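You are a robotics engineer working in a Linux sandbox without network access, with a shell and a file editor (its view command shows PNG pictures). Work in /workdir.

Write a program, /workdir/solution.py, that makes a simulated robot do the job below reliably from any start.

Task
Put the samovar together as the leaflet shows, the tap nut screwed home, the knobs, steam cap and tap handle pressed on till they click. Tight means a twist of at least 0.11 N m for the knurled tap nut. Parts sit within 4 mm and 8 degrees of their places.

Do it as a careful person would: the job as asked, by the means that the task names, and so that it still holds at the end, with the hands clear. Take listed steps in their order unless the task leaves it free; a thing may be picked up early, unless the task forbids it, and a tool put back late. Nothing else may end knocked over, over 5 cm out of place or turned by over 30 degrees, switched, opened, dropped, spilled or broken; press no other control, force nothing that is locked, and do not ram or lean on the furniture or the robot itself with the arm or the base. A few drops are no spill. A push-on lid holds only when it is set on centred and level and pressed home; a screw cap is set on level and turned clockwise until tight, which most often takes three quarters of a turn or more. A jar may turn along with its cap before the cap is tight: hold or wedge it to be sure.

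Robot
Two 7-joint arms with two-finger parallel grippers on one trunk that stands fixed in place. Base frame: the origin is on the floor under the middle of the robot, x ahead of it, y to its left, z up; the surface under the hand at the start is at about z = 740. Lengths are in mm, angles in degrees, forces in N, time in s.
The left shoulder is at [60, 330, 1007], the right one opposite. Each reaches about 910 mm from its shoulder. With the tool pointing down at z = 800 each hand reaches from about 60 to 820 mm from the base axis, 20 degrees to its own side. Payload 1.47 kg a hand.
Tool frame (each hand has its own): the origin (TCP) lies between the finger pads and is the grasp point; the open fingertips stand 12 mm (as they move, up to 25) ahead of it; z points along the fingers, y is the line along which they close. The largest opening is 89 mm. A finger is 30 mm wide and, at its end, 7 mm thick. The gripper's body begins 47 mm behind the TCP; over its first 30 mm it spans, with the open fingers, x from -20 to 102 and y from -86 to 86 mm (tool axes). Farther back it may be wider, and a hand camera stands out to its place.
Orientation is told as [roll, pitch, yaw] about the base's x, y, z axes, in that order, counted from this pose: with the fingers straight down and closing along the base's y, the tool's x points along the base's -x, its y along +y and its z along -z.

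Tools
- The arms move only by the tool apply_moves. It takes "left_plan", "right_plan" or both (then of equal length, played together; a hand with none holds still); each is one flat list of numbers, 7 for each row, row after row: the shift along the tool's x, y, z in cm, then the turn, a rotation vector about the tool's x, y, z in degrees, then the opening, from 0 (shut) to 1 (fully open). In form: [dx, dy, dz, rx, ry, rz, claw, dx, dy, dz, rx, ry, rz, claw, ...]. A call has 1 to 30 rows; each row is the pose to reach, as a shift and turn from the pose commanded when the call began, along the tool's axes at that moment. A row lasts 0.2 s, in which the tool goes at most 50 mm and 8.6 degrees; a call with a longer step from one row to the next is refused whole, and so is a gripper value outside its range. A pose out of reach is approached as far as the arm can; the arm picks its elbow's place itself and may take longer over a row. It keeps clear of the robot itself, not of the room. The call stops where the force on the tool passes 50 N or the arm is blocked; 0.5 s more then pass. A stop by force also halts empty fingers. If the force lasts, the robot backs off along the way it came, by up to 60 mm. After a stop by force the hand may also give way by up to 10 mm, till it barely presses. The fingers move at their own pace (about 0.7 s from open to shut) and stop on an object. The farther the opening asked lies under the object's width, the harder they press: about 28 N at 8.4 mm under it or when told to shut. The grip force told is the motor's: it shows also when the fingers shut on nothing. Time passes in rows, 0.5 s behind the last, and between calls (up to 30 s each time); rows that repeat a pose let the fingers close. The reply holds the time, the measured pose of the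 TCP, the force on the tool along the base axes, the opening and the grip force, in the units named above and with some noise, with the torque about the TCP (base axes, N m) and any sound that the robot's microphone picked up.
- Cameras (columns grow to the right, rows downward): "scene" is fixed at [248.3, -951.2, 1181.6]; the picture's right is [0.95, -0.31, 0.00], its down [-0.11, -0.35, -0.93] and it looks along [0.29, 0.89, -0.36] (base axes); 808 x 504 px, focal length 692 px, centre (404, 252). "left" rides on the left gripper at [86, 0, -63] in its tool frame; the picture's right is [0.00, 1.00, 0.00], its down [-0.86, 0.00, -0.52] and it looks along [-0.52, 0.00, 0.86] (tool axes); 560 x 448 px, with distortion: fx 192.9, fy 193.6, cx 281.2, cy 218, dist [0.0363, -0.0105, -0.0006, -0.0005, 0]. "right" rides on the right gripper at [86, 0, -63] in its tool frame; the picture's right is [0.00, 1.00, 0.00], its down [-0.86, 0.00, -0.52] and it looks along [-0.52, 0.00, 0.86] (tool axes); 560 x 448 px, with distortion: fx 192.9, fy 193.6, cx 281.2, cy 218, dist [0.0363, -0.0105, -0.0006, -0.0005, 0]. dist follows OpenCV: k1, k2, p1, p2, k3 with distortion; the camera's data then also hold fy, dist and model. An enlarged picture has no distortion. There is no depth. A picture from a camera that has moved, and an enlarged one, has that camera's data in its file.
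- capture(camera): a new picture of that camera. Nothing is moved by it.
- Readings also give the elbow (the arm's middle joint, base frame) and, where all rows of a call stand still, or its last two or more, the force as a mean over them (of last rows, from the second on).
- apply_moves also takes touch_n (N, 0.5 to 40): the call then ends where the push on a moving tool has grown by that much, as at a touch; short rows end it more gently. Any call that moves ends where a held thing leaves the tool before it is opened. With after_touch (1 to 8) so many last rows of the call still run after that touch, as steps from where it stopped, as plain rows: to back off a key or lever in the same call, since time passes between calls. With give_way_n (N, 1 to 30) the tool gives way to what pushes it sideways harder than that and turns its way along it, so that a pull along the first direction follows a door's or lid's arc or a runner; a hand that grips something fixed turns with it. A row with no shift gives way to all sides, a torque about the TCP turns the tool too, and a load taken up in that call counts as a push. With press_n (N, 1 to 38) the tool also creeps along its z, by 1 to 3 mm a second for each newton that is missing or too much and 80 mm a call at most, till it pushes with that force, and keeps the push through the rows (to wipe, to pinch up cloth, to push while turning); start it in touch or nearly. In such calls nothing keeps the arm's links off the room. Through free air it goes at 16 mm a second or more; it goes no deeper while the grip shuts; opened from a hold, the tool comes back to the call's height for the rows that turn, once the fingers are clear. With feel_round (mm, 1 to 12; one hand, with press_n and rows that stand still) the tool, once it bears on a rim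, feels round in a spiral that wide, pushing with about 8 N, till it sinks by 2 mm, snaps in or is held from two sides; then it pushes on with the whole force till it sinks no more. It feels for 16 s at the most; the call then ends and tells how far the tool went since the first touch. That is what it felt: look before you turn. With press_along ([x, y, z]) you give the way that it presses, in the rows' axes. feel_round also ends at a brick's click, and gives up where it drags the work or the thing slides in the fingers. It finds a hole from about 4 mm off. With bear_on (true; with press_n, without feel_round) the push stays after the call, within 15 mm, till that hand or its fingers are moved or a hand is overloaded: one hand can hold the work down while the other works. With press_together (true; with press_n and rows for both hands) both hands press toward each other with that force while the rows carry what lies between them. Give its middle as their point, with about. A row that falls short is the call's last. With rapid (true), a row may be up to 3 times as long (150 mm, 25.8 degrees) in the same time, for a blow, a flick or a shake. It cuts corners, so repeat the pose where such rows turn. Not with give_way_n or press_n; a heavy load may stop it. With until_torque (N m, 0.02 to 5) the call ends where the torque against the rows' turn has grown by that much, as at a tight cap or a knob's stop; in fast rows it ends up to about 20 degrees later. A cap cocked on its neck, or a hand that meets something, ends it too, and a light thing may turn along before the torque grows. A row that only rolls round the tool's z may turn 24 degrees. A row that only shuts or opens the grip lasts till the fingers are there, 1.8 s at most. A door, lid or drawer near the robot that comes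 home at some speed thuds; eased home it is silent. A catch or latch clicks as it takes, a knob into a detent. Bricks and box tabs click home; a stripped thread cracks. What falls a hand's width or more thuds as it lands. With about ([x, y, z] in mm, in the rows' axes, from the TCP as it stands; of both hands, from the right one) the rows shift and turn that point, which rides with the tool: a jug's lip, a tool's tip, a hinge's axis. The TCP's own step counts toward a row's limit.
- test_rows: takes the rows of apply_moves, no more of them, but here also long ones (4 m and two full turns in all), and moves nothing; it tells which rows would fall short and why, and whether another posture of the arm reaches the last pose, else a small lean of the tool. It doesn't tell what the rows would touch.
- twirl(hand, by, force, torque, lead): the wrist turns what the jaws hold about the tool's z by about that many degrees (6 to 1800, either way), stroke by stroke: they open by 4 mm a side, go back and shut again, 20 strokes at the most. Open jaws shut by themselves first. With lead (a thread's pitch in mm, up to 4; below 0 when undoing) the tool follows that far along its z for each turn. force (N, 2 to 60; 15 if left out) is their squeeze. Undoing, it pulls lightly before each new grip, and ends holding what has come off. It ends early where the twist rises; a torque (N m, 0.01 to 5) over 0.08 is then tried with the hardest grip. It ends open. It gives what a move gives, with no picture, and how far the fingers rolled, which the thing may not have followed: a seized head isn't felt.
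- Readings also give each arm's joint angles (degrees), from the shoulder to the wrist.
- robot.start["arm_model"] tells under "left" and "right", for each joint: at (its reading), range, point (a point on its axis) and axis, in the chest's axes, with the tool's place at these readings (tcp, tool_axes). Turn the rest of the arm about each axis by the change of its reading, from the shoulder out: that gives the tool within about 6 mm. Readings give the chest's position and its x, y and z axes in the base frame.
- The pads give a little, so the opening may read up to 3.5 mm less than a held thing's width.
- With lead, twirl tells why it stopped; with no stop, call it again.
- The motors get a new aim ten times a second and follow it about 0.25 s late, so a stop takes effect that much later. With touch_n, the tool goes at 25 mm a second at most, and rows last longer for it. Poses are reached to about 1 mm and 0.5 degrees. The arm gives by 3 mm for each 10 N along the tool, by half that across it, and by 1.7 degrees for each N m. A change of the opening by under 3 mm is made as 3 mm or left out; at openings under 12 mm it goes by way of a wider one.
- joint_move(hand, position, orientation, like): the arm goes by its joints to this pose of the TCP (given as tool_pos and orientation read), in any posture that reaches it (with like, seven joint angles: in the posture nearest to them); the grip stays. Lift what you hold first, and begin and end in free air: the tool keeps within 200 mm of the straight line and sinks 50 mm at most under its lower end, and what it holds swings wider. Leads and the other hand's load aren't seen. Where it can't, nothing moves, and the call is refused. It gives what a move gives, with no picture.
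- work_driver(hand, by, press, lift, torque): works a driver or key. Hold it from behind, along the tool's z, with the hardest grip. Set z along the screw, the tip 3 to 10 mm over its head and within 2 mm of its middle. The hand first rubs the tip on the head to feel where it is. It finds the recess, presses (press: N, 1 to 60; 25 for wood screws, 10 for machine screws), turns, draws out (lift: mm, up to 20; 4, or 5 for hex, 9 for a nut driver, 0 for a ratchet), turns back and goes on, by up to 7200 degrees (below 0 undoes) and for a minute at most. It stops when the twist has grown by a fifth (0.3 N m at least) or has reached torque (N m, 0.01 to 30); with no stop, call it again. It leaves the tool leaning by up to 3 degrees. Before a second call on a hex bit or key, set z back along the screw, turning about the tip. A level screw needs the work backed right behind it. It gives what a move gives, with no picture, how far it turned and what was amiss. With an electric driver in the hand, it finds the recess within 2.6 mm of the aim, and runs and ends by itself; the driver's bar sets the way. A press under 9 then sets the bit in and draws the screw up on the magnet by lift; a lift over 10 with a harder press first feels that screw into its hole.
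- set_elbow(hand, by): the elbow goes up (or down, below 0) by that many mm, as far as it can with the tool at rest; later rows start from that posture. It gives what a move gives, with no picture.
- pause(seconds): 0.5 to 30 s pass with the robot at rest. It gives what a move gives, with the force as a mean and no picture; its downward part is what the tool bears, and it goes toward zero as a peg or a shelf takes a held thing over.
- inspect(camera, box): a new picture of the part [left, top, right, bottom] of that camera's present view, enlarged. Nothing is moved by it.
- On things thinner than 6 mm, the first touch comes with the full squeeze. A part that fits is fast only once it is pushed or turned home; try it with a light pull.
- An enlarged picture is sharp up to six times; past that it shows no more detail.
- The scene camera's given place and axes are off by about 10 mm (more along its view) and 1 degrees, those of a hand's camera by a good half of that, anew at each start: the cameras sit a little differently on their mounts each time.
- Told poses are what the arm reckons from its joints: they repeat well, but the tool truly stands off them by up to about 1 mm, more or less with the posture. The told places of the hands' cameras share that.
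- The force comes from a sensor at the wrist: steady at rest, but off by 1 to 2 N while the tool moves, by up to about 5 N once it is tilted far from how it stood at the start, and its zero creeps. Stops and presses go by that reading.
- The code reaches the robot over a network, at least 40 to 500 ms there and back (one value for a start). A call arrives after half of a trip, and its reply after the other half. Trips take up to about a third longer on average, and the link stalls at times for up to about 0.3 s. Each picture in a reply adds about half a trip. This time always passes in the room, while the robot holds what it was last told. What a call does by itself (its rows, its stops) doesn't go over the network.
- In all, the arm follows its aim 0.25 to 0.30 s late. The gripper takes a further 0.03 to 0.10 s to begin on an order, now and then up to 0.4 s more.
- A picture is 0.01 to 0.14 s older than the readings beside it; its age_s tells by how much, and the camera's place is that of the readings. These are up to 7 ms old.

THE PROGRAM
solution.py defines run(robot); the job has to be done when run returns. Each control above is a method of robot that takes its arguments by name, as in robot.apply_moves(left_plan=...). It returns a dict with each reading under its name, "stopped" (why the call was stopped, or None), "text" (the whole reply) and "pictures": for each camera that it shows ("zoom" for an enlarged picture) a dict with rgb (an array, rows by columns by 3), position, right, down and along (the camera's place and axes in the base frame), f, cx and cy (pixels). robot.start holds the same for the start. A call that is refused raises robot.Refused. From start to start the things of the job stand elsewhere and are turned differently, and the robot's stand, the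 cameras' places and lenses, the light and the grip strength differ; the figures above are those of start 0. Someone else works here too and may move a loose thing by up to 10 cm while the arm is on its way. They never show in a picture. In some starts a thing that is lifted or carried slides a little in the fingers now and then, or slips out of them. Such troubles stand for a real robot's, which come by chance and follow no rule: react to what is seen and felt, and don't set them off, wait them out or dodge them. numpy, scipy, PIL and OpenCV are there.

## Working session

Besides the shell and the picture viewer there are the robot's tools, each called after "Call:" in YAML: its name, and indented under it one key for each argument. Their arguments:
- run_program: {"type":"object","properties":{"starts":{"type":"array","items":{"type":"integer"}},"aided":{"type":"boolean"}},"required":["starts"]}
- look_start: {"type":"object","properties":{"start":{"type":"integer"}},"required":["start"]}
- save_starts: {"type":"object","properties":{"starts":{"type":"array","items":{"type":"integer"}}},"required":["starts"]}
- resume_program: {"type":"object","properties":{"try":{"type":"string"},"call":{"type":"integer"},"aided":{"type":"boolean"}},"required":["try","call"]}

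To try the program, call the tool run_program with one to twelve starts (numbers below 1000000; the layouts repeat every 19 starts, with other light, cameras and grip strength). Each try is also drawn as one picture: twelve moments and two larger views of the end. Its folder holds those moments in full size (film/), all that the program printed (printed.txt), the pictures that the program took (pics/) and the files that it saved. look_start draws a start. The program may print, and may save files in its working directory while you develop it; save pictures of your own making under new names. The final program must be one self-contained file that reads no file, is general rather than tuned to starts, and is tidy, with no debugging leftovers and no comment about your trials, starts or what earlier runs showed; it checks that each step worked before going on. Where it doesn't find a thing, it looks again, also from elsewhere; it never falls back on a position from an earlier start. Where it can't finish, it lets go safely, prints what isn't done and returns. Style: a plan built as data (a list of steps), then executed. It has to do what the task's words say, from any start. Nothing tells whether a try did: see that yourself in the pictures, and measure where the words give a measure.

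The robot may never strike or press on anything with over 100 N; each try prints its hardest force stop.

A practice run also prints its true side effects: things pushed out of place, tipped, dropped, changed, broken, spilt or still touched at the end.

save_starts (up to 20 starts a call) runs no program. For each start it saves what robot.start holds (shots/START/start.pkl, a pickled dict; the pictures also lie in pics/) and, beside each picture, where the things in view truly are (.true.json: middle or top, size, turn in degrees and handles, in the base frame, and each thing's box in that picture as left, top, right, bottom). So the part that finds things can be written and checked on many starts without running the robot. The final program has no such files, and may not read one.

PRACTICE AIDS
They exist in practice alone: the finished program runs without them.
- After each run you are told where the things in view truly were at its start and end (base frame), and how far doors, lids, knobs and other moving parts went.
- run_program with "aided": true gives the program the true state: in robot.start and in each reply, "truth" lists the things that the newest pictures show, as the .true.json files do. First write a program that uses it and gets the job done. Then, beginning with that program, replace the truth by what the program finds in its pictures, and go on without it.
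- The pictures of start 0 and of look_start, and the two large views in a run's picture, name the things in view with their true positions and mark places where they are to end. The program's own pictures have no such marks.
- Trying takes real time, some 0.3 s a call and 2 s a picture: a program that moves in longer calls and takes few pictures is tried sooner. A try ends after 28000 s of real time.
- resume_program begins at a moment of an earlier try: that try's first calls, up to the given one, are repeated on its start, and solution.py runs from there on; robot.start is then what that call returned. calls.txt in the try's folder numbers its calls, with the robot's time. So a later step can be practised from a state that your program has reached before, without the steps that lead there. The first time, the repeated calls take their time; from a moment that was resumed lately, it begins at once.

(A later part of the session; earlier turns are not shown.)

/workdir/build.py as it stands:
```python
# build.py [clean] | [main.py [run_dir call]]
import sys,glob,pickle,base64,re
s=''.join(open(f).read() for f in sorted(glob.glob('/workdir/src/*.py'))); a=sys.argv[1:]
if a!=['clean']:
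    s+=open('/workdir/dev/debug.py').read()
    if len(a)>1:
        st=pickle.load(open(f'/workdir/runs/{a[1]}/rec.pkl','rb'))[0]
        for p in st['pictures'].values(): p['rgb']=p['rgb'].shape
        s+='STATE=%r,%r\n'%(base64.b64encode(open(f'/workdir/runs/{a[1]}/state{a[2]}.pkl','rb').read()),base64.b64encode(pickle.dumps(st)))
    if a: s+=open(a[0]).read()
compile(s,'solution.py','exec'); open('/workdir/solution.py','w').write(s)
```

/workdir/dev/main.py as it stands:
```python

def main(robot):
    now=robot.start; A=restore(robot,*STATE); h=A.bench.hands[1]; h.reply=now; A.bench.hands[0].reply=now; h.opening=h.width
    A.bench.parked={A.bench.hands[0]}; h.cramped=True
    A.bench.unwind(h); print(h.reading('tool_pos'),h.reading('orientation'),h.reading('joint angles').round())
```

```bash
cd /workdir && cat src/g_bench.py src/h_grasp.py
```

```text
# ---------------------------------------------------------------- the bench: what is where

FAINT, GLIMPSED, FOUND, CONFIRMED, CERTAIN = 0.18, 0.33, 0.42, 0.5, 0.8
LARGE_PARTS = ("lid", "teapot", "fire tube", "crown")
SURVEY = ((130, 0, 340, 90), (50, 25, 320, -110), (-40, 20, 320, 110), (-125, 12, 320, -110))
WOOD = np.array([195.0, 152.0, 113.0])
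LEAFLET_SLOPE, LEAFLET_DEPTH = 1.9, 140.0


class Bench:
    """What the robot knows of the table, and how its hands get about over it."""

    def __init__(self, robot):
        self.hands = [Hand(robot, "left"), Hand(robot, "right")]
        names = sorted(["body"] + [step.part for step in PLAN], key=lambda name: -SHAPES[name].radius)
        self.things = [Thing(name, SHAPES[name], seated=name == "body") for name in names]
        self.body = self.things[0]
        self.fittings = Thing("fittings", FITTINGS)
        self.trays = []
        self.fixtures = [rod(hand.shoulder - 280 * EZ, hand.shoulder + 60 * EZ, 75, PALE).skin(15.0)[0]
                         for hand in self.hands]
        self.bumps = []
        self.parked = set()

    def known(self, *but):
        return [thing for thing in (*self.things, self.fittings)
                if thing.frame is not None and not thing.astray and thing not in but]

    def seated(self, name):
        return next(thing for thing in self.things if thing.seated and thing.name == name)

    def forget_mishaps(self):
        self.bumps.clear()
        for hand in self.hands:
            hand.shunned.clear()

    def stack(self, base):
        """A seated thing, and all that sits on it."""
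        names = {step.part for step in PLAN if step.on == base.name}
        return [base] + [above for thing in self.things if thing.seated and thing.name in names
                         for above in self.stack(thing)]

    def move_stack(self, base, motion):
        for thing in self.stack(base):
            thing.frame = motion @ thing.frame

    def floor(self, points):
        return TABLE_Z + TRAY_FLOOR * np.any([beyond_tray(tray, points) < 0 for tray in self.trays], axis=0)

    def under(self, thing):
        return np.r_[thing.centre[:2], self.floor(thing.centre)]

    def ground(self, thing):
        """Put a loose thing that was seen about at the height of the tray or table right on it."""
        lies, axis = HOLDS[thing.name].lies if thing.name in HOLDS else 0.0, thing.frame[:3, 2]
        if thing.lean < 2.5:
            thing.frame = turned(thing.frame, thing.centre, swing(axis, EZ))
        elif abs(thing.lean - lies) < 2.5:
            thing.frame = pose(thing.centre, turn(EZ, heading(axis) + 90) @ turn(EX, lies)) @ pose(-thing.shape.centre)
        height = (thing.cloud[:, 2] - self.floor(thing.centre)).min()
        if -3.5 < height < (2.0 if round(thing.lean) in (0, lies) else 0.0):
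            thing.frame = shifted(thing.frame, -height * EZ)

    def cloud(self, *but):
        return np.vstack(self.fixtures + self.bumps + [thing.cloud for thing in self.known(*but)])

    def free_spots(self, thing, near):
        """Places with room for the thing to stand, on the trays or on the table between them; best first."""
        spots = np.vstack([carry(tray, grid(110, 22)) for tray in (*self.trays, np.mean(self.trays, axis=0))])
        spots[:, 2] = self.floor(spots)
        room = KDTree(self.cloud(thing)[:, :2]).query(spots[:, :2])[0]
        need, wish = (max(38.0, np.linalg.norm(outline[:, :2], axis=1).max() + 10)
                      for outline in (thing.shape.cloud, thing.cloud - thing.centre))
        chosen = []
        for k in np.argsort(np.linalg.norm((spots - near)[:, :2], axis=1) / 8 - np.minimum(room, wish + 15)):
            if room[k] > need and all(np.linalg.norm(spots[k] - spot) > 60 for spot in chosen):
                chosen.append(spots[k])
        return chosen

    def with_room(self, thing, frames):
        """Those of the poses in which the thing, seen from above, is clear of all else."""
        cloud, middle = self.cloud(thing)[:, :2], thing.at(frames[0]).centre[:2]
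        around = KDTree(cloud[np.linalg.norm(cloud - middle, axis=1) < thing.shape.radius + 10])
        return [frame for frame in frames if around.query(thing.at(frame).cloud[:, :2])[0].min() > 6]

    def nearest_hand(self, point):
        return min(self.hands, key=lambda hand: np.linalg.norm(hand.shoulder - point) + 60 * (hand in self.parked))

    def travel(self, hand, goal, margin=10.0, opening=FULL_OPENING):
        """Take the hand to the goal, once the other hand is out of the way."""
        for other in self.hands:
            if other is not hand:
                self.park(other)
        if hand.wound_up and not hand.held:
            self.unwind(hand)
        self.parked.discard(hand)
        self.cross(hand, goal, margin, opening)

    def cross(self, hand, goal, margin, opening=FULL_OPENING):
        """Go up, over all that stands or may have been put near the way, and feel the way down.

        Empty fingers go to the opening on the way.
        """
        if hand.caught:
            raise Trouble(f"the {hand.side} hand is caught")
        widths = [hand.width] if hand.held else np.linspace(hand.width, opening, 3)
        boxes, cloud = np.vstack([hand_boxes(width) for width in widths]), self.cloud(hand.held)
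        load = (carry(hand.hold, hand.held.shape.cloud) if hand.held
                else np.vstack([corners for width in widths for corners in hand_boxes(width)[:2]]))
        boxes = np.vstack([boxes, [[load.min(0), load.max(0)]]])
        tops = [(thing.centre, 170, thing.cloud[:, 2].max()) for thing in self.known(hand.held) if not thing.seated]
        if self.body in self.known() and np.linalg.norm((goal - hand.tool)[:2, 3]) > 130:
            tops.append((self.body.centre, 250, self.body.cloud[:, 2].max()))
        way, heights = hand.way_to(goal), []
        for tool in way:
            top = max([TABLE_Z + TRAY_RIM_Z] + [z for at, near, z in tops if np.linalg.norm((at - tool[:3, 3])[:2]) < near])
            lift = needed_lift(tool, boxes, cloud, margin, top + margin - lowest(tool, boxes))
            heights.append(max(tool[2, 3] + lift, hand.least_height(tool)))
        heights = np.max([heights, [*heights[1:], goal[2, 3]], [way[0][2, 3], *heights[:-1]]], axis=0)
        if not hand.held:
            heights = np.maximum(heights, [tool[2, 3] for tool in way])
        heights = np.minimum(np.maximum.accumulate(heights), np.maximum.accumulate(heights[::-1])[::-1])
        raised = [shifted(tool, (height - tool[2, 3]) * EZ) for tool, height in zip(way, heights)]
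        if heights[0] > way[0][2, 3] + 1:
            hand.go(raised[0], near=40.0, rest=0)
        if not hand.held:
            hand.opening = opening
        hand.go(*raised[1:], near=40.0 if heights[-1] > goal[2, 3] + 1 else margin - 7)
        if heights[-1] > goal[2, 3] + 1:
            hand.go(goal, near=margin - 7, touch_n=8.0)

    def park(self, hand):
        if hand not in self.parked:
            wrist = np.clip(hand.wrist_angle(hand.tool), -120, 120)
            rotation = turn(EZ, hand.sign * 30 + 180 - wrist) @ FINGERS_DOWN
            self.cross(hand, pose(hand.shoulder + [270, hand.sign * 155, 70], rotation), 25.0)
            self.parked.add(hand)

    def unwind(self, hand):
        with suppress(Trouble):
            self.park(hand)
        with suppress(hand.robot.Refused):
            hand.unwind()

    def visit(self, hand, point, *how):
        """Take the camera to a viewpoint of that point, or as near over it as there is room."""
        tool = hand.viewpoint(point, *how)
        lift = needed_lift(tool, hand_boxes(FULL_OPENING), self.cloud(hand.held), 24.0, 0.0)
        self.travel(hand, shifted(tool, lift * EZ), 24.0)

    def round_trip(self, hand, point, distance):
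        """Visit three viewpoints round the point, yielding at each."""
        for wrist in np.array([110, 0, -110]) * (1 if hand.wrist_angle(hand.tool) > 0 else -1):
            self.visit(hand, point, distance, wrist)
            yield

    def find_tray(self, hand):
        for ahead, aside in ((390, -30), (500, -30), (300, 60)):
            near = np.r_[hand.shoulder[:2] + [ahead, hand.sign * aside], TABLE_Z]
            self.visit(hand, near, 420, hand.sign * 135)
            view = View(hand.picture((0, 0, 560, 448)), hand.mount, hand.width)
            table = view.colours(near + grid(280, 10) + [90, -50 * hand.sign, 0])
            wood = table[np.argsort(table[:, 2] / table[:, 0])][len(table) // 8:len(table) // 2]
            hand.mount.balance = WOOD / np.median(wood, axis=0)
            middle, _ = tray_region(view, near)
            if middle is not None:
                return np.r_[middle, TABLE_Z]
        raise Trouble(f"no tray is to be seen on the {hand.side}")

    def survey(self, hand):
        """Look at this hand's tray from all round; find its camera's true place, and the things."""
        middle, views = self.find_tray(hand), []
        for wrist, pitch, distance, aside in SURVEY:
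            self.visit(hand, middle, distance, hand.sign * wrist, pitch, hand.sign * aside)
            views.append(hand.look_round())
        tray = fit_tray(views, middle[:2])
        if tray is None:
            raise Trouble(f"the tray on the {hand.side} could not be measured")
        self.trays.append(tray)
        ground = carry(tray, grid(200, 4))
        beyond = beyond_tray(tray, ground)
        self.fixtures.append(ground[np.abs(beyond + 3) < 3] + TRAY_RIM_Z * EZ)
        hand.mount.balance = WOOD / np.median(np.vstack([view.colours(ground[beyond > 10]) for view in views]), axis=0)
        if hand.sign < 0:
            self.fittings.frame = tray @ pose(FITTINGS_AT)
            self.find_leaflet(tray, views)
        parts = [thing for thing in self.things[1:] if (thing.name in LARGE_PARTS) == (hand.sign > 0)]
        standing = [thing for thing in parts
                    if not HOLDS[thing.name].lies and self.locate(thing, views, tray[:3, 3], 240, usual=True)]
        for thing in standing:
            thing.frame[2, 3] = self.floor(thing.centre)
        fit(standing, views, [3, 3, 0.1, 0.1, 0.1, 3], self.known(), reaches=(2.5, 1.5, 1, 1), mount=hand.mount)
        for thing in parts:
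            if thing in standing or self.locate(thing, views, tray[:3, 3], 240, usual=True):
                self.ground(thing)

    def find_leaflet(self, tray, views):
        """Keep clear of the leaflet, which leans away from the pale edge beyond the tray."""
        ground = carry(tray, grid(360, 6) + [525, 0, 0])
        seen = np.array([view.sees(ground, ()) for view in views])
        pale = np.array([view.colour_distance(ground, PALE) == 0 for view in views])
        paper = ((pale | ~seen).all(0) & seen.any(0)).reshape(121, 121).astype(np.uint8)
        count, patches, sizes, _ = cv2.connectedComponentsWithStats(paper)
        for k in range(1, count):
            rows, columns = np.nonzero(patches == k)
            if sizes[k, cv2.CC_STAT_AREA] > 60 and np.abs(columns[rows < 50] - 60).min(initial=60) < 25:
                depth = 6.0 * np.maximum.accumulate(patches == k).cumsum(0).ravel()
                self.fixtures.append((ground + np.outer(depth, LEAFLET_SLOPE * EZ))[(depth > 0) & (depth < LEAFLET_DEPTH)])

    def locate(self, thing, views, middle, half, usual):
        """Search the views for the thing, lying the usual way or any way; tells whether it is found."""
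        tilts = [turn(EX, HOLDS[thing.name].lies if thing.name in HOLDS else 0)] if usual else resting_ways(thing.shape)
        others = [other for other in self.known(thing) if not (thing.seated and other.seated)]
        found = search(thing, views, tilts, middle, half, self.floor, others)
        if found and found[0][0] > FOUND:
            thing.frame, thing.astray = found[0][1], False
            return True
        return False

    def samovar(self):
        return as_one(*self.stack(self.body))

    def see_seated(self, base, views, play):
        """Bring the samovar's place up to date by a thing of it, and that thing's turn; tells whether it is seen."""
        group = self.stack(base) if base.name == "lid" else [base]
        seen, spread = as_one(*group), [2.0, 2.0, 0.01, 0.01, 0.01, 0.01 + play / 4]
        if settle(seen, views, spread, self.known(*group), half=4.0, turns=yaws(play, 1)) < GLIMPSED:
            return False
        self.move_stack(self.body, pose((seen.frame - base.frame)[:3, 3]))
        self.move_stack(base, seen.frame @ inverse(base.frame))
        return True

    def see_samovar(self, views, least=GLIMPSED):
        """Bring the samovar's place up to date; tells whether the views show it about where it was."""
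        samovar, spread = self.samovar(), [2, 2, 0.01, 0.01, 0.01, 1]
        loose = [thing for thing in self.known() if not thing.seated]
        if samovar.frame is None or settle(samovar, views, spread, loose, half=6.0, turns=yaws(4, 1)) < least:
            return False
        self.move_stack(self.body, samovar.frame @ inverse(self.body.frame))
        return True

    def locate_samovar(self, views, middle):
        """Search the views for the samovar round a point; tells whether it is found, and which side its tap is on."""
        samovar = self.samovar()
        if not self.locate(samovar, views, middle, 160, usual=True):
            return False
        tap = Shape(*[lathe for lathe in samovar.shape.lathes if lathe.drawn and lathe.frame[1, 3] < -60])
        sides = [(likeness(Thing("tap", tap, frame), views, [samovar.at(frame)]) or 0.0, frame)
                 for frame in (samovar.frame, samovar.frame @ pose(rotation=turn(EZ, 180)))]
        score, samovar.frame = max(sides, key=lambda side: side[0])
        if score < GLIMPSED:
            return False
        self.ground(samovar)
        self.body.frame = samovar.frame if self.body.frame is None else self.body.frame
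        self.move_stack(self.body, samovar.frame @ inverse(self.body.frame))
        return True

    def find_body(self):
        """Find the samovar between the trays, and measure it and its lid's turn in views that hold all of it."""
        between = np.mean([tray[:3, 3] for tray in self.trays], axis=0) + 60 * EX
        middle = between if self.body.frame is None else self.body.frame[:3, 3]
        hand, views = self.nearest_hand(middle), []
        for _ in self.round_trip(hand, middle + self.samovar().shape.centre, 330):
            views.append(hand.look_round())
            if len(views) > 1 and (self.see_samovar(views, CONFIRMED) or self.locate_samovar(views, middle)):
                for lid in (thing for thing in self.stack(self.body) if thing.name == "lid"):
                    self.see_seated(lid, views, 40)
                return
        raise Trouble("the samovar's body is not to be seen")

    def readings(self, thing, views):
        """Likenesses and poses of the thing in close views: as it is thought to be, propped up, or toppled."""
        others = self.known(thing)
        turns = [np.eye(3)] + [turn(axis, angle) for axis in (EX, EY, EZ) for angle in (-14, -7, 7, 14)]
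        for lift in (0, 4, 8, 13):
            seen = thing.at(shifted(thing.frame, lift * EZ))
            for _ in range(2):
                yield settle(seen, views, ANY_WAY, others, half=5.0, turns=turns), seen.frame
        for tilt in resting_ways(thing.shape):
            yield from search(thing, views, [tilt], thing.centre, 20, self.floor, others)

    def study(self, thing, hand):
        """Look at the thing closely from three sides; tells whether it is there."""
        views = [hand.look_at(thing.cloud, 14.0)
                 for _ in self.round_trip(hand, thing.centre, 140 + thing.shape.radius)]
        score, frame = 0.0, None
        for rival in self.readings(thing, views):
            score, frame = max((score, frame), rival, key=lambda reading: reading[0])
            if score > CERTAIN:
                break
        if score < CONFIRMED:
            return False
        flipped = thing.at(frame @ thing.shape.end_for_end)
        thing.frame = flipped.frame if (likeness(flipped, views, self.known(thing)) or 0) > score + 0.03 else frame
        thing.astray = False
        self.ground(thing)
        return True

    def search_round(self, thing, middle, half):
        """Look round a place from three sides; tells whether the thing is found there."""
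        middle = np.r_[middle[:2], TABLE_Z]
        hand = self.nearest_hand(middle)
        views = [hand.look_round() for _ in self.round_trip(hand, middle, half + 120)]
        return any(self.locate(thing, views, middle, half, usual) and self.study(thing, hand) for usual in (True, False))

    def look_for(self, thing):
        """Search for a thing that is not where it was: near there first, then over the trays and between."""
        places = [(tray[:3, 3], 240) for tray in self.trays[::1 if thing.name in LARGE_PARTS else -1]]
        places.insert(1, ((places[0][0] + places[1][0]) / 2, 240))
        if thing.frame is not None:
            places.insert(0, (thing.centre, 160))
        if not any(self.search_round(thing, middle, half) for middle, half in places):
            thing.frame, thing.astray = None, False
            raise Trouble(f"the {thing.name} is not to be seen")


# ---------------------------------------------------------------- choosing a grasp

LARGEST_TURN = 95.0
EASY, AWKWARD = 5.5, 8.0

# Choices, each led by its cost: how far the tool leans; how much wider the fingers open, how much higher they grip.
LEANS = ((0, 0), (2, 10), (3.6, 18), (5, 25), (6.4, 32))
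TURNING_LEANS = ((0, 35), (0, 60), (0.5, 33), (0.5, 62), (0.5, 38), (0.5, 57), (1, 45), (1, 20))
SQUEEZES = ((0, 20, 0), (1.2, 10, 0), (2.5, 14, 3), (4.5, 9, 3), (7, 5, 0), (9, 5, 3))


@dataclass
class Transfer:
    """A way to take a thing from a source to a goal.  grasp is the tool's pose in the thing's frame."""
    cost: float
    hand: Hand
    thing: Thing
    grasp: np.ndarray
    width: float
    opening: float
    source: np.ndarray
    goal: np.ndarray


class Surroundings:
    """What stands round a place, and what it costs a hand to come straight down there."""

    def __init__(self, bench, thing, place, above=-np.inf):
        cloud = bench.cloud(thing)
        self.cloud = cloud[(np.linalg.norm(cloud[:, :2] - place[:2], axis=1) < 380) & (cloud[:, 2] > above)]
        self.floor, self.costs = bench.floor(place), {}

    def cost(self, hand, tool, opening, hover=20.0):
        key = hand, opening, tuple(np.rint(tool[:3].ravel() * 50))
        if key not in self.costs:
            strain = max(hand.strain(tool), hand.strain(shifted(tool, hover * EZ)))
            self.costs[key] = strain if strain == np.inf else strain + self.crowding(hand, tool, opening)
        return self.costs[key]

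    def crowding(self, hand, tool, opening):
        wrist = local(tool, hand.wrist(tool))
        boxes = np.vstack([hand_boxes(opening), [[wrist - 50, wrist + 50]]])
        if tool[2, 2] < -0.45 and lowest(tool, boxes) > self.floor - 0.5:
            for margin, penalty in ((12.0, 0), (6.0, 0.7), (3.0, 2), (1.0, 5)):
                if needed_lift(tool, boxes, self.cloud, margin, 0.0) <= 0:
                    return penalty + angle_between(tool[:3, 2], -EZ) / 30 + 12 * abs(tool[2, 1])
        return np.inf


def lets_shut(tool, opening, width, cloud):
    """Whether none of the points lies where the pads pass as they shut."""
    x, y, z = np.abs(local(tool, cloud) - (tip_ahead(width) - 19) * EZ).T
    return not np.any((x < 16) & (y > width / 2 + 1.5) & (y < opening / 2 + 2) & (z < 19.5))


def standing_grasps(thing, lean):
    """The ways to take an upright thing with the tool leaning so much: cost, grasp and width."""
    hold = HOLDS[thing.name]
    for pitch, azimuth in product(sorted({-lean, lean}), range(0, 360, 180 if hold.symmetry == 180 else ROUND)):
        rotation = turn(EZ, azimuth) @ turn(EY, pitch) @ FINGERS_DOWN
        rim = np.sign(pitch) * min(8.0, lean / 3) * (hold.high - hold.low < 13)
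        tips = (hold.low + (14 - abs(rim)) * np.sin(np.radians(lean))) * EZ + rim * rotation[:, 0]
        yield 0.0, pose(tips - tip_ahead(hold.width) * rotation[:, 2], rotation), hold.width


def lying_grasps(thing, lean, goal, drop):
    """The ways to take a lying thing, as deep between the pads as floor and rails allow, here and at the goal.

    The goal is `drop` above the floor.  If it is high up, it is a seat, and the less exact ways cost more.
    """
    hold, (across, deep) = HOLDS[thing.name], (grid(14, 0.5) + [0, 14, 0]).T[:2]
    ways = list(hold.lying or [(0, (hold.low + hold.high) / 2, 0, hold.width, 0)])
    if hold.symmetry == ROUND and thing.shape.height < FULL_OPENING - 10:
        ways += [(3, thing.shape.height / 2, beside, thing.shape.height, 90) for beside in (-2, 2, -11, 11)]
    ways = [way for way in ways if lean <= 18 or not way[0]]
    for (cost, along, beside, width, yaw), pitch, flip in product(ways, sorted({-lean, lean}), (0, 180)):
        level = thing.frame[:3, :3].T @ turn(EZ, heading(thing.frame[:3, 2]))
        rotation = level @ turn(EZ, yaw + flip) @ turn(EY, pitch) @ FINGERS_DOWN
        tips = along * EZ + np.c_[across, deep] @ rotation.T[[0, 2]]
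        depth = np.minimum(np.minimum(15 - np.abs(across), deep), 7) - (np.abs(across) + deep) / 100
        depth[across * np.sign(beside) < abs(beside)] = 0
        for up, room in ((thing.frame[2, :3], -RAIL_Z * (thing.name == "grip")), (goal[2, :3], drop * (drop < 60))):
            depth[tips @ up - 15.5 * abs(up @ rotation[:, 0]) < (thing.shape.cloud @ up).min() + 0.6 - room] = 0
        grasp = pose(tips[depth.argmax()] - tip_ahead(width) * rotation[:, 2], rotation)
        if depth.max() > 1.5 and lets_shut(grasp, FULL_OPENING, width + 1, thing.shape.cloud):
            yield cost * (1.0 if drop < 60 else 2.2) + 3 * max(0.0, 2.5 - depth.max()), grasp, width


def best_put(there, hand, grasp, width, goals, wrist, hover):
    """The cheapest of the goals for a hand with that grasp, and its cost."""
    costs = [there.cost(hand, goal @ grasp, min(width + 10, FULL_OPENING), hover) for goal in goals]
    costs = [cost if cost == np.inf else cost + abs(hand.wrist_angle(goal @ grasp) - wrist) / 150
             for cost, goal in zip(costs, goals)]
    return min(costs), goals[int(np.argmin(costs))]


def round_goal(bench, thing, goal):
    return Surroundings(bench, thing, thing.at(goal).centre, thing.at(goal).cloud[:, 2].min() + 4)


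def plan_transfer(bench, thing, goals, hover=20.0, limit=np.inf):
    """The cheapest way to take the thing from where it is to one of the goals; None if all cost over the limit."""
    if HOLDS[thing.name].symmetry == ROUND and thing.lean > 20:
        thing.frame = thing.frame @ pose(rotation=turn(EZ, heading(thing.frame[2, :3]) - 90))
    goals = goals()
    if not goals:
        return None
    here, there = Surroundings(bench, thing, thing.centre), round_goal(bench, thing, goals[0])
    upright, best = thing.lean < 45, None
    turning = not upright and abs(thing.at(goals[0]).lean - thing.lean) > 30
    leans = TURNING_LEANS if turning else LEANS
    drop = max(0.0, thing.at(goals[0]).cloud[:, 2].min() - there.floor)
    grasps = {lean: list(standing_grasps(thing, lean) if upright else lying_grasps(thing, lean, goals[0], drop))
              for _, lean in leans}
    for (squeeze, spare, higher), (slant, lean), hand in product(SQUEEZES, leans, bench.hands):
        for rank, grasp, width in () if turning and higher else grasps[lean]:
            rank += squeeze + slant + 0.5 * (hand in bench.parked)
            if rank < limit:
                grasp, opening = shifted(grasp, higher * thing.frame[2, :3]), min(width + spare, FULL_OPENING)
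                cost = rank + here.cost(hand, thing.frame @ grasp, opening)
                if cost < limit and lets_shut(thing.frame @ grasp, opening, width, here.cloud):
                    wrist = hand.wrist_angle(thing.frame @ grasp)
                    put, goal = best_put(there, hand, grasp, width, goals, wrist, hover)
                    cost += put + abs(wrist - hand.wrist_angle(hand.tool)) / 300
                    if cost < limit:
                        best, limit = Transfer(cost, hand, thing, grasp, width, opening, thing.frame, goal), cost
    return best


def lies_wrong(thing, seat):
    return abs(thing.lean - thing.at(seat).lean) > 45


def plan_advance(bench, thing, seat, hover, spots=4, limit=np.inf):
    """The transfer to the seat or, for a thing that lies, the one that stands it up on the tray; or None."""
    if not lies_wrong(thing, seat):
        return plan_transfer(bench, thing, lambda: seatings(thing, seat), hover, limit)
    best, frame, drop = None, thing.frame, np.clip(26 - thing.shape.height, 0, 10) * EZ
    tips_any_way = thing.lean > 165 and HOLDS[thing.name].symmetry == ROUND
    sources = restings(thing, bench.under(thing), thing.lean - 178)[::3] if tips_any_way else [frame]
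    for spot, source in product([bench.under(thing), *bench.free_spots(thing, thing.centre)[:spots]], sources):
        thing.frame = source
        best = plan_transfer(bench, thing, lambda: bench.with_room(thing, restings(thing, spot + drop, LARGEST_TURN)),
                             limit=best.cost if best else limit) or best
    thing.frame = frame
    return best


def plan_detour(bench, thing, seat, hover, direct):
    """A move to a free spot from which the thing is got on more easily; else the direct transfer."""
    best, worst_leg = direct, direct.cost - 2.5 if direct else np.inf
    alike = HOLDS[thing.name].symmetry == ROUND and not 20 < thing.lean < 170
    for spot in bench.free_spots(thing, (2 * thing.centre + seat[:3, 3]) / 3)[:14]:
        for turns in [slice(None)] if alike else [slice(k, k + 1) for k in range(0, 360 // ROUND, 2)]:
            first = worst_leg > EASY and plan_transfer(
                bench, thing, lambda: bench.with_room(thing, restings(thing, spot)[turns]), limit=worst_leg)
            if first:
                frame, thing.frame = thing.frame, first.goal
                second = plan_advance(bench, thing, seat, hover, spots=0, limit=worst_leg)
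                thing.frame = frame
                if second:
                    best, worst_leg = first, max(first.cost, second.cost) - 0.5
    return best


def plan_clearing(bench, thing):
    """A move that takes a close neighbour away from the thing, or None."""
    def gap(other):
        return np.linalg.norm((other.cloud - thing.centre)[:, :2], axis=1).min() - other.shape.height / 2

    for other in sorted(bench.known(thing, bench.fittings), key=gap):
        for spot in bench.free_spots(other, other.centre) if gap(other) < 80 and not other.seated else ():
            if np.linalg.norm(spot - thing.centre) > 180:
                transfer = plan_transfer(bench, other, lambda: bench.with_room(other, restings(other, spot)))
                if transfer:
                    return transfer
    return None


def like(thing, frame):
    """The frame; for a round thing, spun about its axis to be as like the thing's own as can be."""
    if HOLDS[thing.name].symmetry != ROUND:
        return frame
    return pose(frame[:3, 3], swing(thing.frame[:3, 2], frame[:3, 2]) @ thing.frame[:3, :3])


def seatings(thing, seat):
    """All poses in which the thing fills that seat."""
    flips = [pose()] + [thing.shape.end_for_end] * (thing.name == "grip")
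    return [seat @ flip @ pose(rotation=turn(EZ, angle))
            for flip in flips for angle in range(0, 360, HOLDS[thing.name].symmetry)]


def restings(thing, spot, raised=0.0):
    """Poses of the thing on a spot, turned all round, with its axis raised by up to that many degrees."""
    axis = unit(np.cross(thing.frame[:3, 2], EZ)) if thing.lean < 179 else thing.frame[:3, 0]
    tipped = thing.at(turned(thing.frame, thing.centre, turn(axis, min(raised, thing.lean))))
    frame = shifted(tipped.frame, spot - np.r_[tipped.centre[:2], tipped.cloud[:, 2].min()])
    return [turned(frame, spot, turn(EZ, yaw)) for yaw in range(0, 360, ROUND)]


def plan_work(bench, thing, height, opening, sweep=0):
    """A hand, and its pose with the fingertips at that height on a seated part, free to turn clockwise."""
    tips = carry(thing.frame, height * EZ)
    there, best = Surroundings(bench, thing, tips, tips[2]), (np.inf, None, None)
    for (rank, lean), hand, side in product(LEANS, bench.hands, (-1, 1)):
        for azimuth in range(0, 360, 10) if rank < best[0] else ():
            slant = turn(EY, side * lean) @ FINGERS_DOWN
            grasp = pose(6 * np.sin(np.radians(lean)) * EZ - tip_ahead(opening) * slant[:, 2], slant)
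            tools = [pose(tips, bench.body.frame[:3, :3] @ turn(EZ, azimuth - angle)) @ grasp
                     for angle in range(0, sweep + 1, 10)]
            cost = (rank + np.mean([there.cost(hand, tool, opening) for tool in tools]) + 2 * (hand in bench.parked)
                    + abs(hand.wrist_angle(tools[0]) - hand.wrist_angle(hand.tool)) / (300 + 10 * sweep))
            if cost < best[0]:
                best = cost, hand, tools[0]
    if best[1] is None:
        raise Trouble(f"no hand can work on the {thing.name}")
    return best[1:]
```

```bash
cd /workdir && rm -rf src_v5 && cp -r src src_v5 && python3 build.py dev/droptest.py && python3 -c "import ast;ast.parse(open('solution.py').read())" && tail -60 solution.py
```

```text
    pickle.dump(S,open(f'state{DBG.calls}.pkl','wb')); log('== state',tag)
def restore(robot,path,start):
    S=pickle.loads(base64.b64decode(path)); st=pickle.loads(base64.b64decode(start))
    for p in st['pictures'].values(): p['rgb']=np.zeros(p['rgb'],'u1')
    robot.start=st; A=DBG.A=Assembly(robot); b=A.bench; DBG.calls=S['calls']
    for t,s in zip(b.things+[b.fittings],S['things']): t.frame,t.seated,t.astray=s
    vars(b).update(S['bench']); b.parked={h for h in b.hands if h.side in S['parked']}
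    for h,d in zip(b.hands,S['hands']):
        vars(h.mount).update(d['mount']); h.opening=d['opening']; h.reply=d['reply']
    return A
def _wrap(name):
    g=getattr(Assembly,name)
    def f(self,*a,**k):
        DBG.A=self
        if name=='do': snapshot(a[0].part); log('mounts',*[difference(h.mount.error,pose()) for h in self.bench.hands]) if a[0] is PLAN[0] else 0
        if name=='pick': w=a[0]; log('  plan',w.thing.name,w.hand.side,'cost %.1f tilt %.0f>%.0f open %.0f'%(w.cost,*[angle_between((f@w.grasp)[:3,2],-EZ)*np.sign((f@w.grasp)[2,0]) for f in (w.thing.frame,w.goal)],w.opening),'to',w.goal[:3,3])
        if name=='follow_slide': h0=a[0].hold
        try: r=g(self,*a,**k)
        except self.troubles as e:
            if name in('place','click','screw','put_by','prepare','straighten'): log('!! trouble in',name,e)
            raise
        if name=='set_in': log('  set',a[0].part,'proud %.2f'%self.proud(a[0],a[1].held))
        if name=='follow_slide' and h0 is not a[0].hold: c=pose(a[0].held.shape.centre); log('!  slid',a[0].held.name,difference(a[0].hold@c,h0@c))
        return r
    setattr(Assembly,name,f)
for _n in ('do','pick','set_in','place','click','screw','put_by','prepare','follow_slide','straighten'): _wrap(_n)
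_run=run
def run(robot):
    start=robot.start
    try: main(Spy(robot))
    except Exception: log(traceback.format_exc()); print(traceback.format_exc()[-900:])
    if DBG.A: snapshot('end')
    pickle.dump((start,DBG.rec),open('rec.pkl','wb'))
def main(robot): _run(robot)

_pick2,_rows=Assembly.pick,Hand.rows
def main(robot):
    global ATTEMPTS
    ATTEMPTS=6
    rng=np.random.default_rng(int(abs(sum(robot.start['left_tool_pos']))*10)+int(robot.start['pictures']['scene']['rgb'].sum())%1000); had=set()
    def pick(self,tr):
        tr.hand.left=None; _pick2(self,tr)
        if id(tr.thing) not in had and rng.random()<(.6 if tr.thing.name in('lid','teapot') else .27):
            had.add(id(tr.thing)); tr.hand.left=int(rng.choice([1,2,2,3,3,4,5,6,8,10,12,14]))
    def rows(self,tools):
        r=_rows(self,tools); k=getattr(self,'left',None)
        if self.held and k is not None:
            if k<len(tools):
                r+=r[-7:]*max(0,k+4-len(tools)); self.left=None; log('!! TEST drop',self.held.name)
                for j in (k,k+1): r[7*j+6]=min(1,(self.width+12)/FULL_OPENING)
            else: self.left-=len(tools)
        return r
    Assembly.pick,Hand.rows=pick,rows
    A=DBG.A=Assembly(robot); A.prepare()
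    for step in PLAN:
        try: A.do(step)
        except (Trouble,StopIteration) as e:
            print('FAILED',step.part,e); log('!! FAILED',step.part)
            with suppress(Trouble): A.get_clear()
    A.withdraw()
```

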